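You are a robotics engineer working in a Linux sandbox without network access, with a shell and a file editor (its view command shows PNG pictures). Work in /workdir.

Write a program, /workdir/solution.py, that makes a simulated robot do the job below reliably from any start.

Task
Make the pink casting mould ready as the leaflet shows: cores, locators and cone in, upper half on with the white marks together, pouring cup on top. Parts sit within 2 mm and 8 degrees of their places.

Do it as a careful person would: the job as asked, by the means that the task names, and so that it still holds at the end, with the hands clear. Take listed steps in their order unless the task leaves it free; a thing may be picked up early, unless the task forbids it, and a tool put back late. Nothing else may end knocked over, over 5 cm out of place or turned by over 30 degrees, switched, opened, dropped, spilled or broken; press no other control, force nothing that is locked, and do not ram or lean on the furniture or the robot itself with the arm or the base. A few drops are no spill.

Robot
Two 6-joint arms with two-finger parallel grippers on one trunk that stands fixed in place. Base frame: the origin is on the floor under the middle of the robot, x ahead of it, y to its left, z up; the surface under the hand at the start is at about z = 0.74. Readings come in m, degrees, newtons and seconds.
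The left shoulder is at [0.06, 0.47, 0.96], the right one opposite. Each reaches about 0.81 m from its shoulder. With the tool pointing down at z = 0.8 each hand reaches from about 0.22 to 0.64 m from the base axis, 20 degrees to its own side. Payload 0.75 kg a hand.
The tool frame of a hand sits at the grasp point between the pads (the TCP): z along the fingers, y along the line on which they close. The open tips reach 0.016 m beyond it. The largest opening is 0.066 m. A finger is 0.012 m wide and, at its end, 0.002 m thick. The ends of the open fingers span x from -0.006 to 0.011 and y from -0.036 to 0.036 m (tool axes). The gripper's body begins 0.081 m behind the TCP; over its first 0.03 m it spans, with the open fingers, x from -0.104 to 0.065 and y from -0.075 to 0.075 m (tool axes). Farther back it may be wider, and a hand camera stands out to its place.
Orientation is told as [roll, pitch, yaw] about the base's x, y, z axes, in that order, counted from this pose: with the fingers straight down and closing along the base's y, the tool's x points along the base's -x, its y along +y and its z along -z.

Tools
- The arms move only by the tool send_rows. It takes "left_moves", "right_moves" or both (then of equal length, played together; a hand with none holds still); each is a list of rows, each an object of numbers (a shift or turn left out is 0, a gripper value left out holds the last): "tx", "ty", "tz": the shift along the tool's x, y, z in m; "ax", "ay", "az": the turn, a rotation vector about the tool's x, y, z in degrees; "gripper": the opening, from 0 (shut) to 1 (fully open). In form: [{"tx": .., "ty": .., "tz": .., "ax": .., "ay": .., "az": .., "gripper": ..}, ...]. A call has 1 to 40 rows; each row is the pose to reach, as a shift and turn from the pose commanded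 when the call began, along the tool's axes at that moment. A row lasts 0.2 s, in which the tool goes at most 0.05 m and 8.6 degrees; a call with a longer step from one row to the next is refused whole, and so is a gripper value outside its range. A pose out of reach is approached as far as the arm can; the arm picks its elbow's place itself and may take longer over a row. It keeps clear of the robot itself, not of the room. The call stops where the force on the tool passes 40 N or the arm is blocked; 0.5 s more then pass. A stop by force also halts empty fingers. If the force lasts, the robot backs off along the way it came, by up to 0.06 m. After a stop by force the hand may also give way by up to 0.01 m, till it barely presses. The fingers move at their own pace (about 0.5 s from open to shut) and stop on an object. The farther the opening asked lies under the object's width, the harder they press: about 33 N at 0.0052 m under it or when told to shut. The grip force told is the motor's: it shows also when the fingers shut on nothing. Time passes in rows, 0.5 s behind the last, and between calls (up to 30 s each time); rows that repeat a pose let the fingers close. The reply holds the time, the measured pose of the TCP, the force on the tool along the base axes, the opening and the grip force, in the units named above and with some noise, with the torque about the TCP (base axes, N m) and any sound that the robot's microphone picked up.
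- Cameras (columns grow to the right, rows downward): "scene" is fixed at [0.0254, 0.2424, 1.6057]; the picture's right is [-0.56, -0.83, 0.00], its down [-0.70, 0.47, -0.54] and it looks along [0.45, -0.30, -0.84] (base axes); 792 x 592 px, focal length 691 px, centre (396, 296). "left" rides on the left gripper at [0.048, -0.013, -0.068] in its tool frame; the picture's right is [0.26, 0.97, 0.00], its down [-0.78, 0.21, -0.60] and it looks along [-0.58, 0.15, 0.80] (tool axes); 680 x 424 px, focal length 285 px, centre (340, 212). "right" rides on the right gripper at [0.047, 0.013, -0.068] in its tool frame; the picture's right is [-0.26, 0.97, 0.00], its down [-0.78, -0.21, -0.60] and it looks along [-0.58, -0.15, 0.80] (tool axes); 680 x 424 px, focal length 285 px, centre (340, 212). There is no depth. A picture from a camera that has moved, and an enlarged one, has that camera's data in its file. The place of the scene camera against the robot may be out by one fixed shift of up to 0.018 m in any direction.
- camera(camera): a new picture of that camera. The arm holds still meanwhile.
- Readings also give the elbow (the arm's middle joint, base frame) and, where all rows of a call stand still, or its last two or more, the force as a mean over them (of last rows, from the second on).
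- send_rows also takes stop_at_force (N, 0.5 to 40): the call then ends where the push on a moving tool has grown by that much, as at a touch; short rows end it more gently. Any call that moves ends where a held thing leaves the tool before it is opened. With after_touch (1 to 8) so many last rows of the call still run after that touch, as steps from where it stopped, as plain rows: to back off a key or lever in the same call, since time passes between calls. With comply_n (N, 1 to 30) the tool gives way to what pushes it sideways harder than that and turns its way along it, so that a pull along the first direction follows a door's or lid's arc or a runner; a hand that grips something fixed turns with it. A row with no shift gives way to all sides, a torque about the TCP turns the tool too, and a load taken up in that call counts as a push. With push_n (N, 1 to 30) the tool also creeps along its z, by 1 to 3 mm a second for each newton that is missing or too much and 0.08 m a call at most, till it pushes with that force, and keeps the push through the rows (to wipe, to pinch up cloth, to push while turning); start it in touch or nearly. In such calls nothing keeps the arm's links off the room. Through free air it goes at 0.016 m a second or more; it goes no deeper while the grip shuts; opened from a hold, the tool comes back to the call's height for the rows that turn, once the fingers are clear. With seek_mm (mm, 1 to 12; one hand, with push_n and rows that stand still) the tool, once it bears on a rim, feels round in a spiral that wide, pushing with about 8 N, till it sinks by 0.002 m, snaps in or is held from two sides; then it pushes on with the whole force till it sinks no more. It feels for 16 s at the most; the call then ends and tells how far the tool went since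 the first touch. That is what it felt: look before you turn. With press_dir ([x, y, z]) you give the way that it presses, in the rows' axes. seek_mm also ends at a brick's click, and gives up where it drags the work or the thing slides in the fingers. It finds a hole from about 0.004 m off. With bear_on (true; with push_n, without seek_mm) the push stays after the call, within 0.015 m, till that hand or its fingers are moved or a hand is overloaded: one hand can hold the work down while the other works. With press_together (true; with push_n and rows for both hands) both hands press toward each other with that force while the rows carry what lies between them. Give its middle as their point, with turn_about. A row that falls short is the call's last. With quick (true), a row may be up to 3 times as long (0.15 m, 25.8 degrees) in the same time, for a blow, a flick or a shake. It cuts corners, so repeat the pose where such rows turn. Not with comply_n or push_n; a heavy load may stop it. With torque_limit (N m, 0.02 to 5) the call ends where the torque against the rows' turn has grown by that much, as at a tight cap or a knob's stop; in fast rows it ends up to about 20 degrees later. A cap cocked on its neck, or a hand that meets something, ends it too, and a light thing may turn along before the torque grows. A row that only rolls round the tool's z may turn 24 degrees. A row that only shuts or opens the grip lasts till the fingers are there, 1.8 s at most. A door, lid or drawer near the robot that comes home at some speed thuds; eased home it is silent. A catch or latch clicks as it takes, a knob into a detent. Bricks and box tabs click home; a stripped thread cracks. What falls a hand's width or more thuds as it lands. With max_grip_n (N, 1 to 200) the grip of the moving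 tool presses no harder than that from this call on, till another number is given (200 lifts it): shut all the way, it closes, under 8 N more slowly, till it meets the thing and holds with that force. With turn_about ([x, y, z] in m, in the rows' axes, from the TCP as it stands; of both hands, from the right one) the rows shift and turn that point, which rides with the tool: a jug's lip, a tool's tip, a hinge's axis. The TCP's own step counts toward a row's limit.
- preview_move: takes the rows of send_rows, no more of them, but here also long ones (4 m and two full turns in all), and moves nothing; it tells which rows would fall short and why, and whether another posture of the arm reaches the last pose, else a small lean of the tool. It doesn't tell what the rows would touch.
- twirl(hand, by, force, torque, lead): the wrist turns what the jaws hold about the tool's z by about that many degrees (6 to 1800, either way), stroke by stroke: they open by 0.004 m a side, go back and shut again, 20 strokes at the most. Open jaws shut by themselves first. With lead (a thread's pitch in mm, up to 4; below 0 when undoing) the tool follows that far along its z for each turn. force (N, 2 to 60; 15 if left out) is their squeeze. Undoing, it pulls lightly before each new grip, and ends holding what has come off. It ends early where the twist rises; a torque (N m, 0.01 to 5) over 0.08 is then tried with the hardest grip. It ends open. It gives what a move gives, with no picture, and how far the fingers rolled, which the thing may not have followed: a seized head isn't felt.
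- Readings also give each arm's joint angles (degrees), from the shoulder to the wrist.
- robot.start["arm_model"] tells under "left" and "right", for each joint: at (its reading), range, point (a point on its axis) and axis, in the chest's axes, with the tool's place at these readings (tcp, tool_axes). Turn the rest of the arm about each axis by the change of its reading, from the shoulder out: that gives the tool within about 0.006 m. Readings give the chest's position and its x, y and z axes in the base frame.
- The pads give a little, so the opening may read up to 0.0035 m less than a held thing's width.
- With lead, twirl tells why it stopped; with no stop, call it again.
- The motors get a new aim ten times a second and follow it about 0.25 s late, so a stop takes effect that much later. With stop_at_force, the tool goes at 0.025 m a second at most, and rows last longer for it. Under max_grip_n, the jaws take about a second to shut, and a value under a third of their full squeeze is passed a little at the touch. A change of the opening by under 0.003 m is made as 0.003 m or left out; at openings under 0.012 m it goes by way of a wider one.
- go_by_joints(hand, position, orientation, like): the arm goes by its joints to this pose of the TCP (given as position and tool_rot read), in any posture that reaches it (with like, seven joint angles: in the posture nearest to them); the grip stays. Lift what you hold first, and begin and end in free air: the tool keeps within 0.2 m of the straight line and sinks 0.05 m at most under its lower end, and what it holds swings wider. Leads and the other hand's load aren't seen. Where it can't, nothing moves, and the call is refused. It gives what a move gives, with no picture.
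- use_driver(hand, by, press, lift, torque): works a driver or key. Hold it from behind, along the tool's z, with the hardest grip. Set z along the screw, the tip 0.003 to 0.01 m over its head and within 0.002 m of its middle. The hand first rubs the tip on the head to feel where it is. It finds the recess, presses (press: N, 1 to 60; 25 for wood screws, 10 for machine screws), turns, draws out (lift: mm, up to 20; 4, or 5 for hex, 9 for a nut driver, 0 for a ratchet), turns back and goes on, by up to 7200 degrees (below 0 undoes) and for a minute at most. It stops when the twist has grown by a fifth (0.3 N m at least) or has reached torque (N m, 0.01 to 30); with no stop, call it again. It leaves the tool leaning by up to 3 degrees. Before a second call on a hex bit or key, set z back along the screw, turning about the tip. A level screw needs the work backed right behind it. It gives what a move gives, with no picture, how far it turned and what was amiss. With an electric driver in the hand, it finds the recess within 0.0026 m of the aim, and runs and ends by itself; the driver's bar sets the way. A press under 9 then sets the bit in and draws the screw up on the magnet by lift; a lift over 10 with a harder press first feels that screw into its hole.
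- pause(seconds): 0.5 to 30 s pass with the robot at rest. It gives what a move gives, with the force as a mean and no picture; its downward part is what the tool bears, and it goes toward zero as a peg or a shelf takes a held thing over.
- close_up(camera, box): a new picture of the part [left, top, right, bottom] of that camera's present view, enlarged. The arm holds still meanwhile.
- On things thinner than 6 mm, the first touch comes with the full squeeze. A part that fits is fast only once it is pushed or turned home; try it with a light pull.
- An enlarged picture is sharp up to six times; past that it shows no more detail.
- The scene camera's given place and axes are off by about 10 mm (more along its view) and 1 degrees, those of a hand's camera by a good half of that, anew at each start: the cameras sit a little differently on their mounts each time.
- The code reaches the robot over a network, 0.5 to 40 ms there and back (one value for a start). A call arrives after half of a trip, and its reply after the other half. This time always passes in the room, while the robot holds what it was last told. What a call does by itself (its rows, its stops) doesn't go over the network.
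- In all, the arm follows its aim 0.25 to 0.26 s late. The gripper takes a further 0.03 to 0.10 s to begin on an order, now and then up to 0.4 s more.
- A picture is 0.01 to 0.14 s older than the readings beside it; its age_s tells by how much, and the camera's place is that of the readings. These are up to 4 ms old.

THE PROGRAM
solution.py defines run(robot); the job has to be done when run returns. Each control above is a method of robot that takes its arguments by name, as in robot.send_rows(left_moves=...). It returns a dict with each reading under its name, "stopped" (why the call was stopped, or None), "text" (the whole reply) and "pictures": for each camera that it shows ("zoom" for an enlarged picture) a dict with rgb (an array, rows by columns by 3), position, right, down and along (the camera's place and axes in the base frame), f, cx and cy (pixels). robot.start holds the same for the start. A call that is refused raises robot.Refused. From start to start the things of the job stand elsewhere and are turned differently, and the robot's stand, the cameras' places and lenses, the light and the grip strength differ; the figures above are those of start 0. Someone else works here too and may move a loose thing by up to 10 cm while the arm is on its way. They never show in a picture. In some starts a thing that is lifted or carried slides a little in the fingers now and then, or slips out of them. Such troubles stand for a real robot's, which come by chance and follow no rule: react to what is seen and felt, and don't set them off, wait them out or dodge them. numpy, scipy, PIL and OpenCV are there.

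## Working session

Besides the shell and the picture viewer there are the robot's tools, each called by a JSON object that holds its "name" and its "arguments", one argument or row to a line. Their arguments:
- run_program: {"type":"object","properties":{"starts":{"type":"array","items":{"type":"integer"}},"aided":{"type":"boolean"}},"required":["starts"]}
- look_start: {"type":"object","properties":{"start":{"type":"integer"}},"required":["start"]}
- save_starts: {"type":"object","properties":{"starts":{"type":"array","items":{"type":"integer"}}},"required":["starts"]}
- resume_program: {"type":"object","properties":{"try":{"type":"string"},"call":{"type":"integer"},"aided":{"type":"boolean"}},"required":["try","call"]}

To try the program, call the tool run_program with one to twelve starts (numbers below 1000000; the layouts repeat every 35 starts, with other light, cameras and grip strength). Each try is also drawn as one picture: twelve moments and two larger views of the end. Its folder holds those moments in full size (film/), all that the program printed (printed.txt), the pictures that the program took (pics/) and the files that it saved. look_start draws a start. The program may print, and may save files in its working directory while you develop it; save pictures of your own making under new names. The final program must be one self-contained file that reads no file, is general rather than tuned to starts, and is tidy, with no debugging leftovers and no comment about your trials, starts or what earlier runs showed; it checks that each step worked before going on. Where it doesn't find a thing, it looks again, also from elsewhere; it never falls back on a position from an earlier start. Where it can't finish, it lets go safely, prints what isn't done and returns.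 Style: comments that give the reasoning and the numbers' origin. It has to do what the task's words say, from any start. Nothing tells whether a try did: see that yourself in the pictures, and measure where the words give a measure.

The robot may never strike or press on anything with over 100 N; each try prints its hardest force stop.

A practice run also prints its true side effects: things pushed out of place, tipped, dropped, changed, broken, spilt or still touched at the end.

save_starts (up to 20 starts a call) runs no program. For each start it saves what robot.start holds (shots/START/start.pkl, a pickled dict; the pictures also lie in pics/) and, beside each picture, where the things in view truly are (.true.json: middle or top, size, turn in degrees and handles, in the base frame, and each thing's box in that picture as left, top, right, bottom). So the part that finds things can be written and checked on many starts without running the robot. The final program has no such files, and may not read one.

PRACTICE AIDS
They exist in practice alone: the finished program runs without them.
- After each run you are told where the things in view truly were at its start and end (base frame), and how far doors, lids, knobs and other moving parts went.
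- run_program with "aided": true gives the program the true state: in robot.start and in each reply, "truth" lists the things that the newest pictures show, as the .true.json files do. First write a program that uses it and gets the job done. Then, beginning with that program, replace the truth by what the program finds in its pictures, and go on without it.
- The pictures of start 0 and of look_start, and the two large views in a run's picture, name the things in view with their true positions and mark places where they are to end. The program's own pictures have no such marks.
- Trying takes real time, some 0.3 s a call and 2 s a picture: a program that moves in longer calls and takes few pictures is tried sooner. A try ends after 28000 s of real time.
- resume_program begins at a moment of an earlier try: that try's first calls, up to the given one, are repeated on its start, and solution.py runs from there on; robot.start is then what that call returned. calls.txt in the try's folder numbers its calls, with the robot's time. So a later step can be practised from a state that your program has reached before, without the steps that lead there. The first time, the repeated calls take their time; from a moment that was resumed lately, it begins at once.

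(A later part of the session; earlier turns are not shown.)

{"name": "run_program", "arguments": {
  "starts": [3,8,12,16,18,29,7,4],
  "aided": true
}}

```text
start 3: the program ran to its end; ended at 1049 s after 640 calls; force stops 0; side effects: none; picture: runs/015_start3/film.png
truly, at the start (base frame, m): lower mould half middle [0.41, 0.027, 0.762], turned -90.0 degrees; drop core middle [0.332, 0.162, 0.763], turned -80.0 degrees; drop core middle [0.551, 0.195, 0.751], turned -134.0 degrees; drop core middle [0.3, 0.233, 0.763], turned 149.0 degrees; drop core middle [0.272, 0.061, 0.751], turned -101.0 degrees; round core middle [0.539, 0.033, 0.751], turned 124.0 degrees; round core middle [0.417, 0.327, 0.763], turned 98.0 degrees; round core middle [0.51, 0.253, 0.763], turned -97.0 degrees; round core middle [0.434, 0.162, 0.763], turned -90.0 degrees; domed locator middle [0.472, 0.217, 0.762], turned 143.0 degrees; domed locator middle [0.382, 0.162, 0.762], turned -90.0 degrees; domed locator middle [0.509, -0.089, 0.762], turned 100.0 degrees; spreader cone middle [0.543, -0.005, 0.752], turned 173.0 degrees; upper mould half middle [0.378, -0.193, 0.773], turned 9.0 degrees; pouring cup middle [0.304, 0.316, 0.775], turned -111.0 degrees; mould board middle [0.41, 0.027, 0.753], turned -90.0 degrees
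truly, at the end (base frame, m): lower mould half middle [0.411, 0.046, 0.762], turned -86.0 degrees; drop core middle [0.328, 0.112, 0.763], turned -121.0 degrees; drop core middle [0.551, 0.195, 0.751], turned -134.0 degrees; drop core middle [0.3, 0.232, 0.763], turned 149.0 degrees; drop core middle [0.272, 0.061, 0.751], turned -101.0 degrees; round core middle [0.539, 0.033, 0.751], turned 124.0 degrees; round core middle [0.418, 0.326, 0.763], turned 98.0 degrees; round core middle [0.511, 0.252, 0.763], turned -97.0 degrees; round core middle [0.406, 0.102, 0.773], turned -88.0 degrees; domed locator middle [0.473, 0.216, 0.762], turned 143.0 degrees; domed locator middle [0.383, 0.161, 0.762], turned -90.0 degrees; domed locator middle [0.509, -0.09, 0.762], turned 100.0 degrees; spreader cone middle [0.41, 0.046, 0.778], turned -156.0 degrees; upper mould half middle [0.378, -0.194, 0.773], turned 9.0 degrees; pouring cup middle [0.305, 0.315, 0.775], turned -111.0 degrees; folded work t-shirt middle [0.422, 0.541, 0.769], turned -89.0 degrees
170 STOPPED send_rows stopped in row 2 (left hand): it sank and bears again, or is held from t
170 restate left [-0.  -0.3 -0.5 -0.   0.1  0. ]
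200 STOPPED send_rows stopped in row 2 (left hand): it sank and bears again, or is held from t
200 restate left [ 0.  -0.4 -0.1  0.1  0.  -0. ]
227 restate left [-0.  -0.3 -0.5  0.   0.   0.1]
234 CANNOT PUT
274 STOPPED send_rows stopped in row 2 (left hand): it sank and bears again, or is held from t
637 END [('seek', np.int64(13), 15), ('dither', np.int64(5), 15)]
Not done: 4 x drop core
Not done: 3 x round core
Not done: 3 x locator
Not done: 1 x upper half
Not done: 1 x pouring cup
640 END 2814s cpu 28s pics 193

start 8: the program ran to its end; ended at 980 s after 610 calls; force stops 0; side effects: none; picture: runs/015_start8/film.png
truly, at the start (base frame, m): lower mould half middle [0.41, -0.073, 0.762], turned -90.0 degrees; drop core middle [0.332, 0.062, 0.763], turned -80.0 degrees; drop core middle [0.526, 0.041, 0.763], turned -56.0 degrees; drop core middle [0.352, 0.165, 0.763], turned 18.0 degrees; drop core middle [0.307, 0.11, 0.763], turned -46.0 degrees; round core middle [0.295, -0.019, 0.763], turned 66.0 degrees; round core middle [0.451, 0.152, 0.763], turned 162.0 degrees; round core middle [0.35, 0.234, 0.763], turned 5.0 degrees; round core middle [0.423, 0.055, 0.763], turned -55.0 degrees; domed locator middle [0.516, 0.176, 0.762], turned -152.0 degrees; domed locator middle [0.372, 0.056, 0.762], turned 56.0 degrees; domed locator middle [0.529, -0.067, 0.762], turned 27.0 degrees; spreader cone middle [0.43, 0.1, 0.764], turned 158.0 degrees; upper mould half middle [0.41, -0.298, 0.773], turned -55.0 degrees; pouring cup middle [0.448, 0.208, 0.775], turned -65.0 degrees; mould board middle [0.41, -0.073, 0.753], turned -90.0 degrees
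truly, at the end (base frame, m): lower mould half middle [0.404, -0.065, 0.762], turned -87.0 degrees; drop core middle [0.333, 0.062, 0.763], turned -80.0 degrees; drop core middle [0.244, 0.079, 0.751], turned 135.0 degrees; drop core middle [0.353, 0.165, 0.763], turned 18.0 degrees; drop core middle [0.307, 0.109, 0.763], turned -46.0 degrees; round core middle [0.349, -0.068, 0.773], turned 64.0 degrees; round core middle [0.452, 0.152, 0.763], turned 162.0 degrees; round core middle [0.351, 0.234, 0.763], turned 5.0 degrees; round core middle [0.424, 0.055, 0.763], turned -55.0 degrees; domed locator middle [0.517, 0.176, 0.762], turned -152.0 degrees; domed locator middle [0.373, 0.056, 0.762], turned 56.0 degrees; domed locator middle [0.53, -0.067, 0.762], turned 30.0 degrees; spreader cone middle [0.396, 0.168, 0.764], turned -98.0 degrees; upper mould half middle [0.41, -0.298, 0.773], turned -55.0 degrees; pouring cup middle [0.449, 0.208, 0.775], turned -65.0 degrees; folded work t-shirt middle [0.422, 0.441, 0.769], turned -89.0 degrees
175 restate left [-0.  -0.3 -0.3 -0.1 -0.2  0. ]
201 STOPPED send_rows stopped in row 2 (left hand): it sank and bears again, or is held from t
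201 restate left [ 0.  -0.4 -0.3 -0.6 -0.1  0.5]
229 STOPPED send_rows stopped in row 2 (left hand): it sank and bears again, or is held from t
229 restate left [ 0.  -0.3 -0.4 -0.3 -0.2  0.2]
259 restate left [-0.1 -0.4 -0.2 -0.1 -0.1 -0.6]
283 STOPPED send_rows stopped in row 2 (left hand): it sank and bears again, or is held from t
609 END [('seek', np.int64(12), 15), ('dither', np.int64(4), 15)]
Not done: 1 x cone
Not done: 4 x drop core
Not done: 3 x round core
Not done: 3 x locator
Not done: 1 x upper half
Not done: 1 x pouring cup
610 END 2656s cpu 26s pics 188

start 12: the program ran to its end; ended at 848 s after 522 calls; force stops 0; side effects: none; picture: runs/015_start12/film.png
truly, at the start (base frame, m): lower mould half middle [0.451, -0.03, 0.762], turned -90.0 degrees; drop core middle [0.375, 0.106, 0.763], turned -80.0 degrees; drop core middle [0.566, 0.126, 0.763], turned -138.0 degrees; drop core middle [0.461, 0.206, 0.763], turned 74.0 degrees; drop core middle [0.517, 0.098, 0.763], turned 9.0 degrees; round core middle [0.559, 0.093, 0.763], turned 35.0 degrees; round core middle [0.56, 0.188, 0.763], turned -91.0 degrees; round core middle [0.4, 0.245, 0.763], turned -160.0 degrees; round core middle [0.476, 0.105, 0.763], turned -90.0 degrees; domed locator middle [0.516, 0.206, 0.762], turned 37.0 degrees; domed locator middle [0.43, 0.117, 0.762], turned 89.0 degrees; domed locator middle [0.57, 0.059, 0.762], turned -123.0 degrees; spreader cone middle [0.528, 0.151, 0.764], turned -90.0 degrees; upper mould half middle [0.449, -0.255, 0.773], turned -55.0 degrees; pouring cup middle [0.57, 0.236, 0.775], turned -2.0 degrees; mould board middle [0.451, -0.03, 0.753], turned -90.0 degrees
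truly, at the end (base frame, m): lower mould half middle [0.45, -0.029, 0.762], turned -86.0 degrees; drop core middle [0.375, 0.106, 0.763], turned -80.0 degrees; drop core middle [0.566, 0.126, 0.763], turned -138.0 degrees; drop core middle [0.517, 0.098, 0.763], turned 9.0 degrees; round core middle [0.559, 0.093, 0.763], turned 35.0 degrees; round core middle [0.56, 0.188, 0.763], turned -91.0 degrees; round core middle [0.349, 0.168, 0.759], turned -120.0 degrees; round core middle [0.476, 0.104, 0.763], turned -90.0 degrees; domed locator middle [0.516, 0.205, 0.762], turned 37.0 degrees; domed locator middle [0.43, 0.117, 0.762], turned 89.0 degrees; domed locator middle [0.54, 0.063, 0.762], turned -123.0 degrees; spreader cone middle [0.372, 0.15, 0.786], turned -37.0 degrees; upper mould half middle [0.449, -0.255, 0.773], turned -55.0 degrees; pouring cup middle [0.57, 0.236, 0.775], turned -2.0 degrees; folded work t-shirt middle [0.472, 0.491, 0.769], turned -89.0 degrees; folded work t-shirt middle [0.478, 0.483, 0.749], turned -91.0 degrees
144 missing {'round core': 1, 'locator': 1}
180 restate left [ 0.  -0.4 -0.5 -0.1  0.   0.1]
203   learn left [-4.2  6.1 -9.5  1.4  1.1 -0.4] False
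203   learn left [ 0.   0.  -9.5  1.5  1.1 -0. ] False
203 CANNOT PUT
245 STOPPED send_rows stopped in row 2 (left hand): it sank and bears again, or is held from t
245 restate left [-0.  -0.7  0.2 -0.2 -0.2  0.1]
521 END [('seek', np.int64(5), 11), ('dither', np.int64(3), 12)]
Not done: 1 x cone
Not done: 4 x drop core
Not done: 4 x round core
Not done: 3 x locator
Not done: 1 x upper half
Not done: 1 x pouring cup
522 END 2219s cpu 23s pics 162

start 16: the program ran to its end; ended at 646 s after 408 calls; force stops 0; side effects: none; picture: runs/015_start16/film.png
truly, at the start (base frame, m): lower mould half middle [0.51, -0.073, 0.762], turned -90.0 degrees; drop core middle [0.444, 0.045, 0.763], turned 30.0 degrees; drop core middle [0.403, 0.089, 0.763], turned -172.0 degrees; drop core middle [0.458, 0.131, 0.763], turned -3.0 degrees; drop core middle [0.393, -0.028, 0.763], turned 133.0 degrees; round core middle [0.457, -0.199, 0.763], turned -116.0 degrees; round core middle [0.408, 0.147, 0.763], turned -130.0 degrees; round core middle [0.505, 0.116, 0.763], turned -70.0 degrees; round core middle [0.518, 0.066, 0.763], turned 153.0 degrees; domed locator middle [0.364, 0.202, 0.747], turned -90.0 degrees; domed locator middle [0.482, 0.062, 0.762], turned -90.0 degrees; domed locator middle [0.537, 0.112, 0.762], turned -50.0 degrees; spreader cone middle [0.618, 0.103, 0.764], turned -79.0 degrees; upper mould half middle [0.511, -0.326, 0.773], turned 90.0 degrees; pouring cup middle [0.654, 0.152, 0.76], turned 174.0 degrees; mould board middle [0.51, -0.073, 0.753], turned -90.0 degrees
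truly, at the end (base frame, m): lower mould half middle [0.504, -0.076, 0.762], turned -86.0 degrees; drop core middle [0.444, 0.045, 0.763], turned 30.0 degrees; drop core middle [0.326, 0.152, 0.751], turned -165.0 degrees; drop core middle [0.458, 0.131, 0.763], turned -3.0 degrees; drop core middle [0.393, -0.028, 0.763], turned 133.0 degrees; round core middle [0.457, -0.199, 0.763], turned -116.0 degrees; round core middle [0.5, -0.02, 0.773], turned -103.0 degrees; round core middle [0.505, 0.116, 0.763], turned -70.0 degrees; round core middle [0.518, 0.066, 0.763], turned 153.0 degrees; domed locator middle [0.364, 0.202, 0.747], turned -90.0 degrees; domed locator middle [0.482, 0.062, 0.762], turned -90.0 degrees; domed locator middle [0.537, 0.112, 0.762], turned -50.0 degrees; spreader cone middle [0.331, -0.127, 0.752], turned -131.0 degrees; upper mould half middle [0.511, -0.326, 0.773], turned 90.0 degrees; pouring cup middle [0.654, 0.152, 0.76], turned 174.0 degrees; folded work t-shirt middle [0.522, 0.441, 0.769], turned -89.0 degrees
169 STOPPED send_rows stopped in row 2 (left hand): it sank and bears again, or is held from t
169 restate left [-0.  -0.6 -0.1 -0.  -0.2  0.1]
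176 CANNOT PUT
216 STOPPED send_rows stopped in row 2 (left hand): it sank and bears again, or is held from t
216 restate left [ 0.  -0.4 -0.5 -0.2 -0.1  0.1]
238   learn left [-2.1  1.6  0.2 -0.  -0.1  1.3] False
242 STOPPED send_rows stopped in row 2 (left hand): it sank and bears again, or is held from t
406 END [('seek', np.int64(7), 8), ('dither', np.int64(1), 8)]
Not done: 1 x cone
Not done: 4 x drop core
Not done: 3 x round core
Not done: 3 x locator
Not done: 1 x upper half
Not done: 1 x pouring cup
408 END 1612s cpu 20s pics 130

start 18: the program ran to its end; ended at 1027 s after 668 calls; force stops 0; side effects: none; picture: runs/015_start18/film.png
truly, at the start (base frame, m): lower mould half middle [0.395, -0.056, 0.762], turned -1.0 degrees; drop core middle [0.332, 0.062, 0.763], turned -80.0 degrees; drop core middle [0.368, 0.109, 0.763], turned -60.0 degrees; drop core middle [0.47, 0.125, 0.763], turned 119.0 degrees; drop core middle [0.276, -0.085, 0.751], turned -123.0 degrees; round core middle [0.33, 0.109, 0.763], turned -90.0 degrees; round core middle [0.383, 0.243, 0.763], turned -91.0 degrees; round core middle [0.417, 0.208, 0.763], turned -164.0 degrees; round core middle [0.434, 0.062, 0.763], turned -90.0 degrees; domed locator middle [0.529, 0.142, 0.762], turned -46.0 degrees; domed locator middle [0.382, 0.062, 0.762], turned -90.0 degrees; domed locator middle [0.55, -0.004, 0.75], turned 14.0 degrees; spreader cone middle [0.527, -0.135, 0.764], turned -28.0 degrees; upper mould half middle [0.425, -0.286, 0.773], turned -179.0 degrees; pouring cup middle [0.52, 0.202, 0.775], turned 90.0 degrees; mould board middle [0.41, -0.073, 0.753], turned -90.0 degrees
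truly, at the end (base frame, m): lower mould half middle [0.393, -0.054, 0.762], turned 0.0 degrees; drop core middle [0.333, 0.062, 0.763], turned -80.0 degrees; drop core middle [0.358, -0.019, 0.773], turned -135.0 degrees; drop core middle [0.47, 0.124, 0.763], turned 119.0 degrees; drop core middle [0.276, -0.085, 0.751], turned -123.0 degrees; round core middle [0.33, 0.108, 0.763], turned -90.0 degrees; round core middle [0.383, 0.242, 0.763], turned -91.0 degrees; round core middle [0.417, 0.207, 0.763], turned -164.0 degrees; round core middle [0.393, 0.002, 0.773], turned -108.0 degrees; domed locator middle [0.529, 0.141, 0.762], turned -46.0 degrees; domed locator middle [0.382, 0.061, 0.762], turned -90.0 degrees; domed locator middle [0.55, -0.004, 0.75], turned 14.0 degrees; spreader cone middle [0.393, -0.054, 0.778], turned -2.0 degrees; upper mould half middle [0.425, -0.287, 0.773], turned -179.0 degrees; pouring cup middle [0.52, 0.201, 0.775], turned 90.0 degrees; folded work t-shirt middle [0.422, 0.441, 0.769], turned -89.0 degrees
171 STOPPED send_rows stopped in row 2 (left hand): it sank and bears again, or is held from t
171 restate left [ 0.  -0.4 -0.5 -0.1  0.   0.2]
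200 STOPPED send_rows stopped in row 2 (left hand): it sank and bears again, or is held from t
200 restate left [-0.  -0.5 -0.3  0.1 -0.   0. ]
227 restate left [-0.  -0.5 -0.4 -0.2 -0.  -0.1]
255 STOPPED send_rows stopped in row 2 (left hand): it sank and bears again, or is held from t
255 restate left [-0.  -0.3 -0.4  0.2 -0.2 -0. ]
666 END [('seek', np.int64(17), 18), ('dither', np.int64(0), 18)]
Not done: 3 x drop core
Not done: 3 x round core
Not done: 3 x locator
Not done: 1 x upper half
Not done: 1 x pouring cup
668 END 2673s cpu 25s pics 207

start 29: the program ran to its end; ended at 1146 s after 692 calls; force stops 0; side effects: none; picture: runs/015_start29/film.png
truly, at the start (base frame, m): lower mould half middle [0.41, -0.073, 0.762], turned -90.0 degrees; drop core middle [0.321, 0.048, 0.763], turned 86.0 degrees; drop core middle [0.297, -0.077, 0.763], turned -57.0 degrees; drop core middle [0.324, 0.142, 0.763], turned 140.0 degrees; drop core middle [0.511, 0.057, 0.763], turned 9.0 degrees; round core middle [0.274, 0.033, 0.751], turned -58.0 degrees; round core middle [0.413, 0.158, 0.763], turned 124.0 degrees; round core middle [0.282, 0.242, 0.751], turned -6.0 degrees; round core middle [0.356, 0.046, 0.763], turned 126.0 degrees; domed locator middle [0.367, 0.157, 0.762], turned -170.0 degrees; domed locator middle [0.397, 0.076, 0.762], turned -64.0 degrees; domed locator middle [0.529, 0.1, 0.762], turned 178.0 degrees; spreader cone middle [0.34, 0.089, 0.764], turned -133.0 degrees; upper mould half middle [0.41, -0.298, 0.773], turned -55.0 degrees; pouring cup middle [0.48, 0.162, 0.775], turned 119.0 degrees; folded work t-shirt middle [0.422, 0.441, 0.769], turned -89.0 degrees
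truly, at the end (base frame, m): lower mould half middle [0.409, -0.076, 0.762], turned -93.0 degrees; drop core middle [0.321, 0.048, 0.763], turned 86.0 degrees; drop core middle [0.297, -0.077, 0.763], turned -57.0 degrees; drop core middle [0.372, -0.109, 0.773], turned -48.0 degrees; round core middle [0.274, 0.033, 0.751], turned -58.0 degrees; round core middle [0.412, -0.02, 0.773], turned 122.0 degrees; domed locator middle [0.397, 0.076, 0.762], turned -64.0 degrees; spreader cone middle [0.326, -0.201, 0.764], turned -73.0 degrees; upper mould half middle [0.41, -0.298, 0.773], turned -55.0 degrees; folded work t-shirt middle [0.422, 0.441, 0.769], turned -89.0 degrees; folded work t-shirt middle [0.428, 0.433, 0.749], turned -91.0 degrees; polishing cloth middle [0.458, -0.547, 0.756], its own corners [[0.374, -0.513, 0.741], [0.354, -0.595, 0.742], [0.524, -0.545, 0.741], [0.495, -0.422, 0.741]], 32% lying open
170 STOPPED send_rows stopped in row 2 (left hand): it sank and bears again, or is held from t
170 restate left [-0.  -0.4 -0.3 -0.2 -0.1  0. ]
197 STOPPED send_rows stopped in row 2 (left hand): it sank and bears again, or is held from t
197 restate left [-0.  -0.5 -0.2 -0.3  0.1  0.1]
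219   learn left [-1.3  2.3  0.1 -0.2  0.1 -1.3] False
226 restate left [ 0.  -0.2 -0.7 -0.3  0.  -0.1]
233   learn left [-1.4  2.3  0.1 -0.1  0.1 -1.3] False
690 END [('seek', np.int64(10), 18), ('dither', np.int64(1), 18)]
Not done: 1 x cone
Not done: 3 x drop core
Not done: 3 x round core
Not done: 3 x locator
Not done: 1 x upper half
Not done: 1 x pouring cup
692 END 3048s cpu 28s pics 212

start 7: the program ran to its end; ended at 363 s after 191 calls; force stops 0; side effects: none; picture: runs/015_start7/film.png
truly, at the start (base frame, m): lower mould half middle [0.46, -0.073, 0.762], turned -90.0 degrees; drop core middle [0.382, 0.062, 0.763], turned -80.0 degrees; drop core middle [0.595, -0.126, 0.751], turned -107.0 degrees; drop core middle [0.59, 0.254, 0.748], turned 166.0 degrees; drop core middle [0.323, 0.108, 0.751], turned 38.0 degrees; round core middle [0.449, 0.102, 0.763], turned 125.0 degrees; round core middle [0.316, 0.154, 0.747], turned 90.0 degrees; round core middle [0.481, 0.241, 0.763], turned 156.0 degrees; domed locator middle [0.414, 0.209, 0.762], turned 162.0 degrees; domed locator middle [0.416, 0.08, 0.762], turned 5.0 degrees; domed locator middle [0.593, -0.089, 0.75], turned -116.0 degrees; spreader cone middle [0.323, -0.006, 0.752], turned -157.0 degrees; upper mould half middle [0.44, -0.302, 0.773], turned -76.0 degrees; pouring cup middle [0.53, 0.207, 0.775], turned -90.0 degrees; mould board middle [0.46, -0.073, 0.753], turned -90.0 degrees; folded work t-shirt middle [0.472, 0.441, 0.769], turned -89.0 degrees
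truly, at the end (base frame, m): lower mould half middle [0.46, -0.073, 0.762], turned -90.0 degrees; drop core middle [0.276, 0.079, 0.751], turned -136.0 degrees; drop core middle [0.595, -0.126, 0.751], turned -107.0 degrees; drop core middle [0.323, 0.108, 0.751], turned 38.0 degrees; round core middle [0.449, 0.102, 0.763], turned 125.0 degrees; round core middle [0.321, 0.161, 0.747], turned -85.0 degrees; round core middle [0.481, 0.241, 0.763], turned 156.0 degrees; round core middle [0.484, 0.062, 0.763], turned -90.0 degrees; domed locator middle [0.414, 0.209, 0.762], turned 162.0 degrees; domed locator middle [0.416, 0.08, 0.762], turned 5.0 degrees; domed locator middle [0.593, -0.089, 0.75], turned -116.0 degrees; spreader cone middle [0.323, -0.006, 0.752], turned -157.0 degrees; upper mould half middle [0.44, -0.302, 0.773], turned -76.0 degrees; pouring cup middle [0.53, 0.207, 0.775], turned -90.0 degrees; folded work t-shirt middle [0.472, 0.441, 0.769], turned -89.0 degrees; folded work t-shirt middle [0.478, 0.433, 0.749], turned -91.0 degrees
167 restate left [ 0.  -0.4 -0.5  0.  -0.1  0. ]
174 CANNOT PUT
188 STOPPED send_rows stopped in row 5 (left hand): the held thing left the tool; the commande
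188 EXC stopped in row 5 (left hand): the held thing left the tool; the commanded pose is now 
188 END [('seek', np.int64(0), 1), ('dither', np.int64(1), 1)]
188 NO GRIP gap 0.0
Not done: 1 x cone
Not done: 4 x drop core
Not done: 4 x round core
Not done: 3 x locator
Not done: 1 x upper half
Not done: 1 x pouring cup
191 END 619s cpu 16s pics 67

start 4: the program ran to its end; ended at 942 s after 595 calls; force stops 0; side effects: none; picture: runs/015_start4/film.png
truly, at the start (base frame, m): lower mould half middle [0.41, 0.027, 0.762], turned -90.0 degrees; drop core middle [0.317, 0.177, 0.763], turned -103.0 degrees; drop core middle [0.547, 0.203, 0.749], turned 94.0 degrees; drop core middle [0.324, 0.222, 0.763], turned -20.0 degrees; drop core middle [0.516, 0.152, 0.763], turned 34.0 degrees; round core middle [0.297, 0.142, 0.763], turned -33.0 degrees; round core middle [0.423, 0.338, 0.763], turned -139.0 degrees; round core middle [0.299, 0.339, 0.763], turned 13.0 degrees; round core middle [0.455, 0.158, 0.763], turned -29.0 degrees; domed locator middle [0.308, 0.259, 0.762], turned 3.0 degrees; domed locator middle [0.38, 0.143, 0.762], turned 76.0 degrees; domed locator middle [0.529, 0.027, 0.762], turned 74.0 degrees; spreader cone middle [0.486, 0.209, 0.764], turned -90.0 degrees; upper mould half middle [0.393, -0.214, 0.773], turned -6.0 degrees; pouring cup middle [0.513, 0.313, 0.775], turned -15.0 degrees; mould board middle [0.41, 0.027, 0.753], turned -90.0 degrees
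truly, at the end (base frame, m): lower mould half middle [0.405, 0.041, 0.762], turned -87.0 degrees; drop core middle [0.318, 0.177, 0.763], turned -103.0 degrees; drop core middle [0.547, 0.203, 0.749], turned 94.0 degrees; drop core middle [0.324, 0.221, 0.763], turned -20.0 degrees; drop core middle [0.369, 0.074, 0.773], turned -132.0 degrees; round core middle [0.411, 0.157, 0.759], turned -9.0 degrees; round core middle [0.424, 0.337, 0.763], turned -139.0 degrees; round core middle [0.3, 0.338, 0.763], turned 13.0 degrees; round core middle [0.455, 0.157, 0.763], turned -29.0 degrees; domed locator middle [0.309, 0.258, 0.762], turned 3.0 degrees; domed locator middle [0.38, 0.142, 0.762], turned 76.0 degrees; domed locator middle [0.529, 0.026, 0.762], turned 74.0 degrees; spreader cone middle [0.408, 0.182, 0.764], turned -115.0 degrees; upper mould half middle [0.393, -0.215, 0.773], turned -6.0 degrees; pouring cup middle [0.514, 0.312, 0.775], turned -15.0 degrees; folded work t-shirt middle [0.422, 0.541, 0.769], turned -89.0 degrees
177 STOPPED send_rows stopped in row 2 (left hand): it sank and bears again, or is held from t
177 restate left [-0.1 -0.5 -0.1  0.   0.  -0.1]
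205 STOPPED send_rows stopped in row 2 (left hand): it sank and bears again, or is held from t
205 restate left [-0.  -0.6 -0.1  0.2 -0.1  0.1]
233 STOPPED send_rows stopped in row 2 (left hand): it sank and bears again, or is held from t
233 restate left [-0.  -0.3 -0.6 -0.2  0.1  0. ]
256   learn left [-3.6  2.9  0.2 -0.  -0.1  0.2] False
593 END [('seek', np.int64(10), 14), ('dither', np.int64(2), 14)]
Not done: 1 x cone
Not done: 3 x drop core
Not done: 4 x round core
Not done: 3 x locator
Not done: 1 x upper half
Not done: 1 x pouring cup
595 END 2409s cpu 25s pics 183
```

```bash
cd /workdir; for s in 18 3 29; do grep TRIAL runs/015_start$s/log.txt | sed -e 's/  */ /g' -e 's/array//g' -e "s/stopped in row 2 (left hand)://" -e "s/stopped in row 2 (right hand)://" -e 's/; the commanded pose is now the measured one//' | cut -c1-420 | awk 'NR<=8 || (NR>=13 && NR<=16) || (NR>=25 && NR<=28)'; echo; done
```

```text
 163 TRIAL drop core dither False off [ 0.4 -0.7] res [0.4 0.1] first [ 1. -0.9 9.9] [([ 0.4, -0.7, 9.1]), ([ 3.1, -2.3, 10.4]), ([ 0.5, 0.9, 10.5]), ([ 2. , -2.7, 11.2])] end [ 2.2 -2.7 9.9] slid [-1.6 0.2 0.9 -0.2 -2.7 0.6] 
 174 TRIAL drop core seek True off [-0.7 0.1] res [0.2 0.4] first [-0.5 0.8 8.8] [([-0.2, 0.1, 0.1])] end [ 0. -0.2 0.3] slid [-0. 0.1 0.2 -0.3 0.4 -1.3] ['the left tool went since the first touch: [-0.0012, 0.0014, -0.0092]', ' it sank and bears again, or is held from two sides'] 5.100000000000023
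 189 TRIAL drop core dither False off [-1.1 0.1] res [-1. -0.3] first [-2.2 0. 10.6] [([-1.7, -2.7, 10.3]), ([-1.4, 0.9, 10.3]), ([-2. , 1.1, 10.5]), ([ 0.3, -1.9, 10.9])] end [ 1.4 -3.1 9.6] slid [-1.3 0.1 0.8 0.3 -1.3 0.3] 
 203 TRIAL drop core seek True off [-0.6 -0.5] res [-1.3 0.3] first [-1.6 -0.5 10.1] [([-1.7, -0.2, 0.4])] end [-1.4 -0.5 0.5] slid [ 0.3 0.1 0.2 -0.3 1.5 -0.3] ['the left tool went since the first touch: [-0.0017, 0.001, -0.0095]', ' it sank and bears again, or is held from two sides'] 9.099999999999966
 218 TRIAL drop core dither False off [-0.9 0.5] res [-0.1 0.2] first [-0.8 0.7 9.4] [([-0.3, 0.9, 9.6]), ([-0.4, 1.5, 10. ]), ([-0.8, 0.6, 10.9]), ([ 0.1, -0.7, 11. ])] end [ 1.3 -1.5 8.3] slid [-0.3 -0. -0.1 0.1 -0.5 0.1] 
 230 TRIAL drop core seek False off [-0.7 -1.2] res [-0.1 -0.4] first [-0.3 -2.1 10.5] [([1.7, 0.8, 9.5])] end [ 2.8 -2.1 8.8] slid [-0.9 0.1 -0.5 -0.1 -1.4 -0. ] ['the left tool went since the first touch: [0.0008, 0.0058, -0.001]'] 17.80000000000001
 245 TRIAL drop core dither False off [ 1.6 -1.1] res [-0. -0.5] first [ 1.9 -1.9 11.7] [([ 2.3, -2.2, 11.6]), ([ 3. , -2.1, 11.5]), ([ 1.8, -2.4, 11.3]), ([ 3.3, -2.3, 10.9])] end [ 3.9 -2.9 9.7] slid [-0.4 -0. 0.3 -0.1 -0.4 -0.4] 
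 258 TRIAL drop core seek True off [-0.7 1.8] res [-0.8 -0.3] first [-0.8 0.8 9.2] [([ 0.3, -0.4, 0.1])] end [ 0.4 -0.4 0.2] slid [-0.1 0.1 0.2 -0.1 0.5 0.1] ['the left tool went since the first touch: [-0.0007, 0.0012, -0.009]', ' it sank and bears again, or is held from two sides'] 5.099999999999966
 339 TRIAL round core dither False off [ 0.4 -1.2] res [0.3 0.3] first [ 0.7 -1. 7.4] [([ 0.1, -0.3, 8.1]), ([ 0.9, -0.9, 7.2]), ([ 1.6, -1.3, 8.9]), ([-1. , -0.2, 9.2])] end [ 2.9 -1.6 5.1] slid [ -6.6 -0.4 -3.6 1.1 -23.7 0.1] 
 352 TRIAL round core seek True off [-0.2 -0.3] res [-0.9 -0.1] first [-0.1 -1. 9.2] [([ 0.4, -0.5, 0. ])] end [ 0.7 -0.5 0.1] slid [-0.5 0. -0.4 -0. -1.9 -0. ] ['the left tool went since the first touch: [0.0002, 0.0007, -0.0089]', ' it sank and bears again, or is held from two sides'] 5.199999999999932
 366 TRIAL round core dither False off [ 0.8 -1.8] res [0.1 0. ] first [ 0.9 -2.5 9.5] [([ 2.2, -2.4, 9.7]), ([ 3.1, -0.9, 10.1]), ([ 1.2, -4.7, 11.6]), ([ 3.4, -2.3, 9.5])] end [ 3.4 -2.1 9.2] slid [-0.1 -0. -0. 0.1 -0.2 0. ] 
 378 TRIAL round core seek True off [-0. 1.6] res [-0.2 -0.1] first [-0.2 1. 8.2] [([ 0.6, -0.2, -0.4])] end [ 0.3 0.1 -0.2] slid [-0.1 -0. -0.2 0. -0.7 0. ] ['the left tool went since the first touch: [0.0, -0.0004, -0.0078]', ' it sank and bears again, or is held from two sides'] 3.1000000000000227
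 517 TRIAL cone dither False off [0.8 1.2] res [-0.1 -0.4] first [1.7 2.1 6.1] [([1.8, 3.3, 6.2]), ([1.1, 0.6, 5.6]), ([1.2, 2.4, 6.2]), ([1.8, 3.4, 6.4])] end [1.7 2.6 4.2] slid [ 0.9 0.1 -0.7 -0.4 5.3 -0. ] 
 530 TRIAL cone seek True off [0.6 0.4] res [ 0. -0.] first [1.7 2. 6.3] [([0.6, 0.4, 0.4])] end [0.4 0.1 0.4] slid [ 0. -0. -0.2 -0.1 -0.3 0. ] ['the right tool went since the first touch: [-0.0019, -0.0026, -0.0057]', ' it sank and bears again, or is held from two sides'] 8.700000000000045
 544 TRIAL cone dither False off [-0.8 0.9] res [ 0.1 -0.2] first [-0.2 1.8 5.9] [([-0.8, -0.2, 6.5]), ([1.5, 2.4, 6.1]), ([-1.5, 1.4, 6.4]), ([0.1, 0.5, 6.2])] end [0.8 0.9 4.8] slid [ 0.1 0.1 -0. 0. 0.6 0. ] 
 556 TRIAL cone seek True off [-2. -0.] res [0. 0.3] first [-0.9 1.8 5.7] [([0.5, 0.3, 0.3])] end [0.4 0.1 0.1] slid [ 0.7 0.1 -0.9 -0.2 4. -0. ] ['the right tool went since the first touch: [0.0009, -0.002, -0.0054]', ' it sank and bears again, or is held from two sides'] 8.200000000000045

 162 TRIAL drop core dither False off [-0.3 1.7] res [-0.5 0.1] first [-1.1 0.8 10. ] [([-1.4, 1.2, 10.2]), ([ 1.2, -0.5, 10.5]), ([ 0.8, 2.4, 10.5]), ([-1.3, 1.2, 10.8])] end [0.1 0.2 7.7] slid [-1.2 -0.1 -0.2 0.1 -3.8 0.9] 
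 173 TRIAL drop core seek True off [0.9 1.3] res [ 0.1 -0.4] first [0.1 0.5 9.2] [([-2.5, 1.6, 3.7])] end [-2.3 1.4 2.3] slid [-2.9 0. -0.3 -0.3 -8.3 0. ] ['the left tool went since the first touch: [-0.0034, 0.0021, -0.0052]', ' it sank and bears again, or is held from two sides'] 7.300000000000011
 189 TRIAL drop core dither False off [ 1.3 -0.9] res [0.7 0.6] first [ 2.6 -1.1 10.4] [([ 2.4, -1.7, 10.5]), ([ 0.8, -1.3, 10.3]), ([-1. , -3.8, 10.4]), ([ 1.5, -4.3, 10.4])] end [ 1.6 -4.3 9.9] slid [-1.3 0.2 0.6 -0. -2. 0.6] 
 203 TRIAL drop core seek True off [1.5 1.5] res [ 0.2 -0.2] first [ 1.8 1.3 10.8] [([-1.1, 0.8, 0.9])] end [-1.2 0.7 1.1] slid [-1.3 0. 0. -0.2 -3.5 -0.9] ['the left tool went since the first touch: [-0.0027, -0.0003, -0.01]', ' it sank and bears again, or is held from two sides'] 9.900000000000034
 217 TRIAL drop core dither False off [-1.1 -1.1] res [-0. 0.3] first [-0.2 -1.5 10.7] [([-0.4, -1. , 11.2]), ([-0.3, -2.6, 11.4]), ([ 0.5, -2.3, 11.2]), ([-2.5, -0.6, 11.3])] end [-0.3 -2.3 10. ] slid [-0.9 0.4 0.2 -0.5 -1.7 0.8] 
 230 TRIAL drop core seek False off [-2. 0.3] res [-0.1 -0.9] first [-1.5 -1.1 9.9] [([-1.3, 1.8, 4.3])] end [-0.7 1.2 3.6] slid [ -2.3 -0.1 -1.9 0.7 -10.2 -3.1] ['the left tool went since the first touch: [-0.0004, 0.0035, -0.0054]'] 17.900000000000034
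 264 TRIAL round core dither True off [ 0.2 -1.9] res [ 0.3 -0.4] first [ 0.6 -2.3 8.9] [([-1.1, -2.8, 9. ]), ([ 0.1, -4.8, 9. ]), ([ 2.6, -1.5, 9.1]), ([-0.6, -0.3, 8.9])] end [ 0.2 0.2 -0.9] slid [ 0.2 0.1 -0.2 -0.3 0.3 0. ] 
 277 TRIAL round core seek True off [-1.1 -0.1] res [ 0.5 -0.3] first [-0. -1. 8.2] [([ 0.8, -1. , 0.6])] end [ 0.7 -1. 0. ] slid [-0.3 0. -0. 0. -1. 0. ] ['the left tool went since the first touch: [0.0001, 0.0007, -0.0074]', ' it sank and bears again, or is held from two sides'] 4.7000000000000455
 345 TRIAL round core dither False off [-1.9 -0.6] res [-0.6 1.6] first [-0.8 -0.1 8.9] [([-1.2, 1. , 9.1]), ([-1. , 0.7, 7. ]), ([-1.4, 0.7, 8.4]), ([-1.8, 1.6, 8.9])] end [0.2 0.6 7.4] slid [-1.2 -0.1 -1. -0. -5.9 0. ] 
 359 TRIAL round core seek True off [-1.1 -1. ] res [ 0.4 -0.6] first [-0.5 -2. 9.6] [([-0.5, -0.3, -0.4])] end [-0.4 -0.3 -0.3] slid [ 0.8 0. -0.4 -0.2 1.5 -0. ] ['the left tool went since the first touch: [-0.0013, 0.0028, -0.0099]', ' it sank and bears again, or is held from two sides'] 10.399999999999977
 374 TRIAL round core dither False off [0.3 0.7] res [ 0.5 -0.1] first [-0.1 0.7 8.6] [([-1. , 0.2, 8.5]), ([0.2, 0. , 8.3]), ([ 0.9, -0.8, 8.6]), ([-1.2, 0.8, 8.5])] end [0.3 0.2 7.2] slid [-0.4 -0.1 -0.2 0. -1.8 0. ] 
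 387 TRIAL round core seek True off [-0.6 1.8] res [0.2 0.3] first [0.2 1.7 9.7] [([-0.9, -0.9, -1. ])] end [-1. -0.8 -0.8] slid [ 0.8 0.1 0.1 -0.3 3.4 -0. ] ['the left tool went since the first touch: [-0.0035, 0.0002, -0.0101]', ' it sank and bears again, or is held from two sides'] 8.399999999999977
 569 TRIAL cone dither False off [1.1 0.9] res [ 0.6 -0.8] first [ 2.2 -0.5 6.2] [([ 3.1, -0. , 6.6]), ([ 0.9, -1.4, 6.9]), ([ 3. , -2.3, 6.4]), ([ 1. , -0.4, 6.4])] end [ 1.9 -1.6 5.2] slid [ 0.4 0.1 -0.4 -0.3 1.6 -0. ] 
 580 TRIAL cone seek True off [1. 1.7] res [ 0.3 -0.4] first [1.7 1.2 5.6] [([-1.2, -0.3, 0. ])] end [-1.2 -0.4 -0. ] slid [ 0.4 -0. -0.4 0.3 2. -0. ] ['the left tool went since the first touch: [-0.003, -0.0013, -0.0055]', ' it sank and bears again, or is held from two sides'] 10.600000000000023
 593 TRIAL cone dither False off [0.8 0.6] res [-0.1 -0.1] first [1.8 0.7 6.4] [([ 1.8, -1.1, 6.3]), ([1.8, 0.4, 6.1]), ([-0.5, -0.4, 6.3]), ([ 0.7, -1.1, 6.3])] end [ 0.8 -0.4 4.9] slid [-0. -0. -0.1 0.1 -0.2 -0. ] 
 606 TRIAL cone seek True off [-1.3 0.3] res [ 0.2 -0.7] first [-0.6 -0. 5.1] [([8.2, 4.1, 0.1])] end [7.6 4.2 0.6] slid [ 0.2 -0.1 -0.3 0.1 0.2 -0. ] ['the left tool went since the first touch: [0.008, 0.0045, 0.0]'] 12.0

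 161 TRIAL drop core dither True off [ 0.4 -0.7] res [-0. 0.2] first [-0.2 -0.2 7.3] [([-0.1, 0.4, 5.7])] end [-0.2 -0.2 0.9] slid [-0.4 -0. -0.3 0.2 -1.3 -0. ] 
 173 TRIAL drop core seek True off [-0.7 0.1] res [0.1 0.4] first [-0.4 0.2 9. ] [([ 0.6, -1.6, 0.6])] end [ 0.6 -1.4 0.9] slid [-0.5 -0.2 -0.8 0.5 -2.3 -0.5] ['the left tool went since the first touch: [-0.0006, 0.0, -0.0084]', ' it sank and bears again, or is held from two sides'] 5.300000000000011
 188 TRIAL drop core dither False off [-1.1 0.1] res [0.2 0.1] first [-0.6 -0.1 10. ] [([ 0.4, -0.8, 9.8]), ([ 1.1, 0.7, 10.8]), ([ 0. , -0.9, 11.8]), ([-0.5, -2.1, 10.7])] end [ 1. -5.2 10.7] slid [ 0.1 0. 0.5 0.3 0.4 -0.4] 
 200 TRIAL drop core seek True off [-0.6 -0.5] res [ 0. -0.1] first [-0.1 0.4 9.5] [([ 0.6, -1.4, 1.1])] end [ 0.5 -1.1 1.3] slid [ 0.3 0.2 1.1 -0.5 2. -0.1] ['the left tool went since the first touch: [0.0002, -0.0009, -0.0082]', ' it sank and bears again, or is held from two sides'] 5.0
 215 TRIAL drop core dither False off [-0.9 0.5] res [-0.1 -0.3] first [-1.1 -0.3 10. ] [([ 0. , -0.2, 9.2]), ([-0.6, 0.4, 10.7]), ([-1.6, -0.3, 10.2]), ([-1.6, -0.9, 10.6])] end [ 0.9 -4.1 10.2] slid [ 0.1 0.1 0.2 -0.2 0.5 0.1] 
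 229 TRIAL drop core seek False off [-0.7 -1.2] res [ 0.4 -0.6] first [ 0.5 -2.9 12. ] [([-0.3, -7.8, 10.7])] end [-0.7 -6.6 10.2] slid [ 0.1 -0. 0.6 -0.4 0.6 1.1] ['the left tool went since the first touch: [-0.0027, -0.0022, -0.0007]'] 17.899999999999977
 245 TRIAL drop core dither False off [ 1.6 -1.1] res [0.2 0.5] first [ 1.9 -1.1 10.7] [([ 1.2, -2.3, 10.9]), ([ 3. , -1.1, 11. ]), ([ 0.8, -0.5, 10.7]), ([ 1.7, -3.6, 11. ])] end [ 1.7 -3.9 10.7] slid [ 0.4 0.1 0.7 -0.7 2. 0.8] 
 258 TRIAL drop core seek True off [-0.7 1.8] res [-0.1 0.3] first [-0.4 2.2 10.4] [([-3.3, 3.7, 0.1])] end [-1.6 1. 0. ] slid [ 1.1 0.2 0.5 -1.7 3.2 1.3] ['the left tool went since the first touch: [-0.0046, 0.004, -0.01]', ' it sank and bears again, or is held from two sides'] 12.399999999999977
 344 TRIAL round core dither False off [ 0.4 -1.2] res [ 0.3 -0.2] first [ 0.8 -0.4 8.4] [([-0.1, -1.2, 8.3]), ([-0.3, -0.9, 8.5]), ([1.1, 0.8, 8.7]), ([-0.4, 1.9, 9.1])] end [1.2 2.3 8.5] slid [ 0.2 0. 0.3 -0.4 1.4 -0.1] 
 356 TRIAL round core seek True off [-0.2 -0.3] res [0.1 0. ] first [-0.1 -0.2 6.4] [([ 1.3, 1.7, -1.3])] end [ 0.2 0.2 -1.1] slid [-2.4 -0.3 0.9 0.3 -4.5 0. ] ['the right tool went since the first touch: [0.0002, 0.0003, -0.0073]', ' it sank and bears again, or is held from two sides'] 4.5
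 371 TRIAL round core dither False off [ 0.8 -1.8] res [ 0.1 -0.1] first [ 0.3 -1.7 9.2] [([ 2.2, -0.7, 9.5]), ([ 1.6, -0.4, 9.1]), ([ 0. , -0.8, 8.9]), ([ 2.3, -1.1, 9.2])] end [2.7 0.6 8.5] slid [-1.5 -0.2 0.5 0.1 -2.7 0. ] 
 384 TRIAL round core seek False off [-0. 1.6] res [0.2 0.4] first [0. 1.3 8.1] [([ 4.2, -0.2, 1.9])] end [ 4. -0.5 2. ] slid [ -5.4 0.3 -5.1 -0.2 -20.3 0.1] ['the right tool went since the first touch: [0.0018, -0.005, -0.0068]', ' it sank and bears again, or is held from two sides'] 12.399999999999977
 544 TRIAL cone dither False off [0.8 1.2] res [-0.4 0.3] first [2.3 2.1 7.9] [([4.4, 4.3, 7.6]), ([2.1, 2.8, 7.2]), ([3.2, 2.2, 6.6]), ([3.6, 3.4, 6.5])] end [4. 3.4 6. ] slid [-0.1 0. -0.1 0. -0.8 0. ] 
 556 TRIAL cone seek False off [0.6 0.4] res [0.1 0.3] first [0.9 1.2 6.2] [([-6.4, 6.6, 5.9])] end [-4.5 7.1 5.8] slid [-0.3 0. 0.1 -0.2 -1.5 0. ] ['the right tool went since the first touch: [-0.0079, 0.0051, -0.0002]'] 8.5
 569 TRIAL cone dither False off [-0.8 0.9] res [0.3 0.2] first [-0.2 1.8 6.4] [([-1. , 1.2, 6.4]), ([1.6, 1.9, 6.6]), ([-1.4, 3.2, 6.3]), ([-1.6, -0.5, 6.1])] end [-0.5 0.6 5.8] slid [-0.1 0.1 -0.1 -0.1 -0.9 0. ] 
 581 TRIAL cone seek True off [-2. -0.] res [0.1 0.1] first [-1.4 1. 5.9] [([ 0.7, -5.6, -0.2])] end [ 1. -4.7 0.1] slid [-0.4 0. -0.1 -0.1 -1.6 -0. ] ['the right tool went since the first touch: [0.0018, -0.0071, -0.006]', ' it sank and bears again, or is held from two sides'] 14.0
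```

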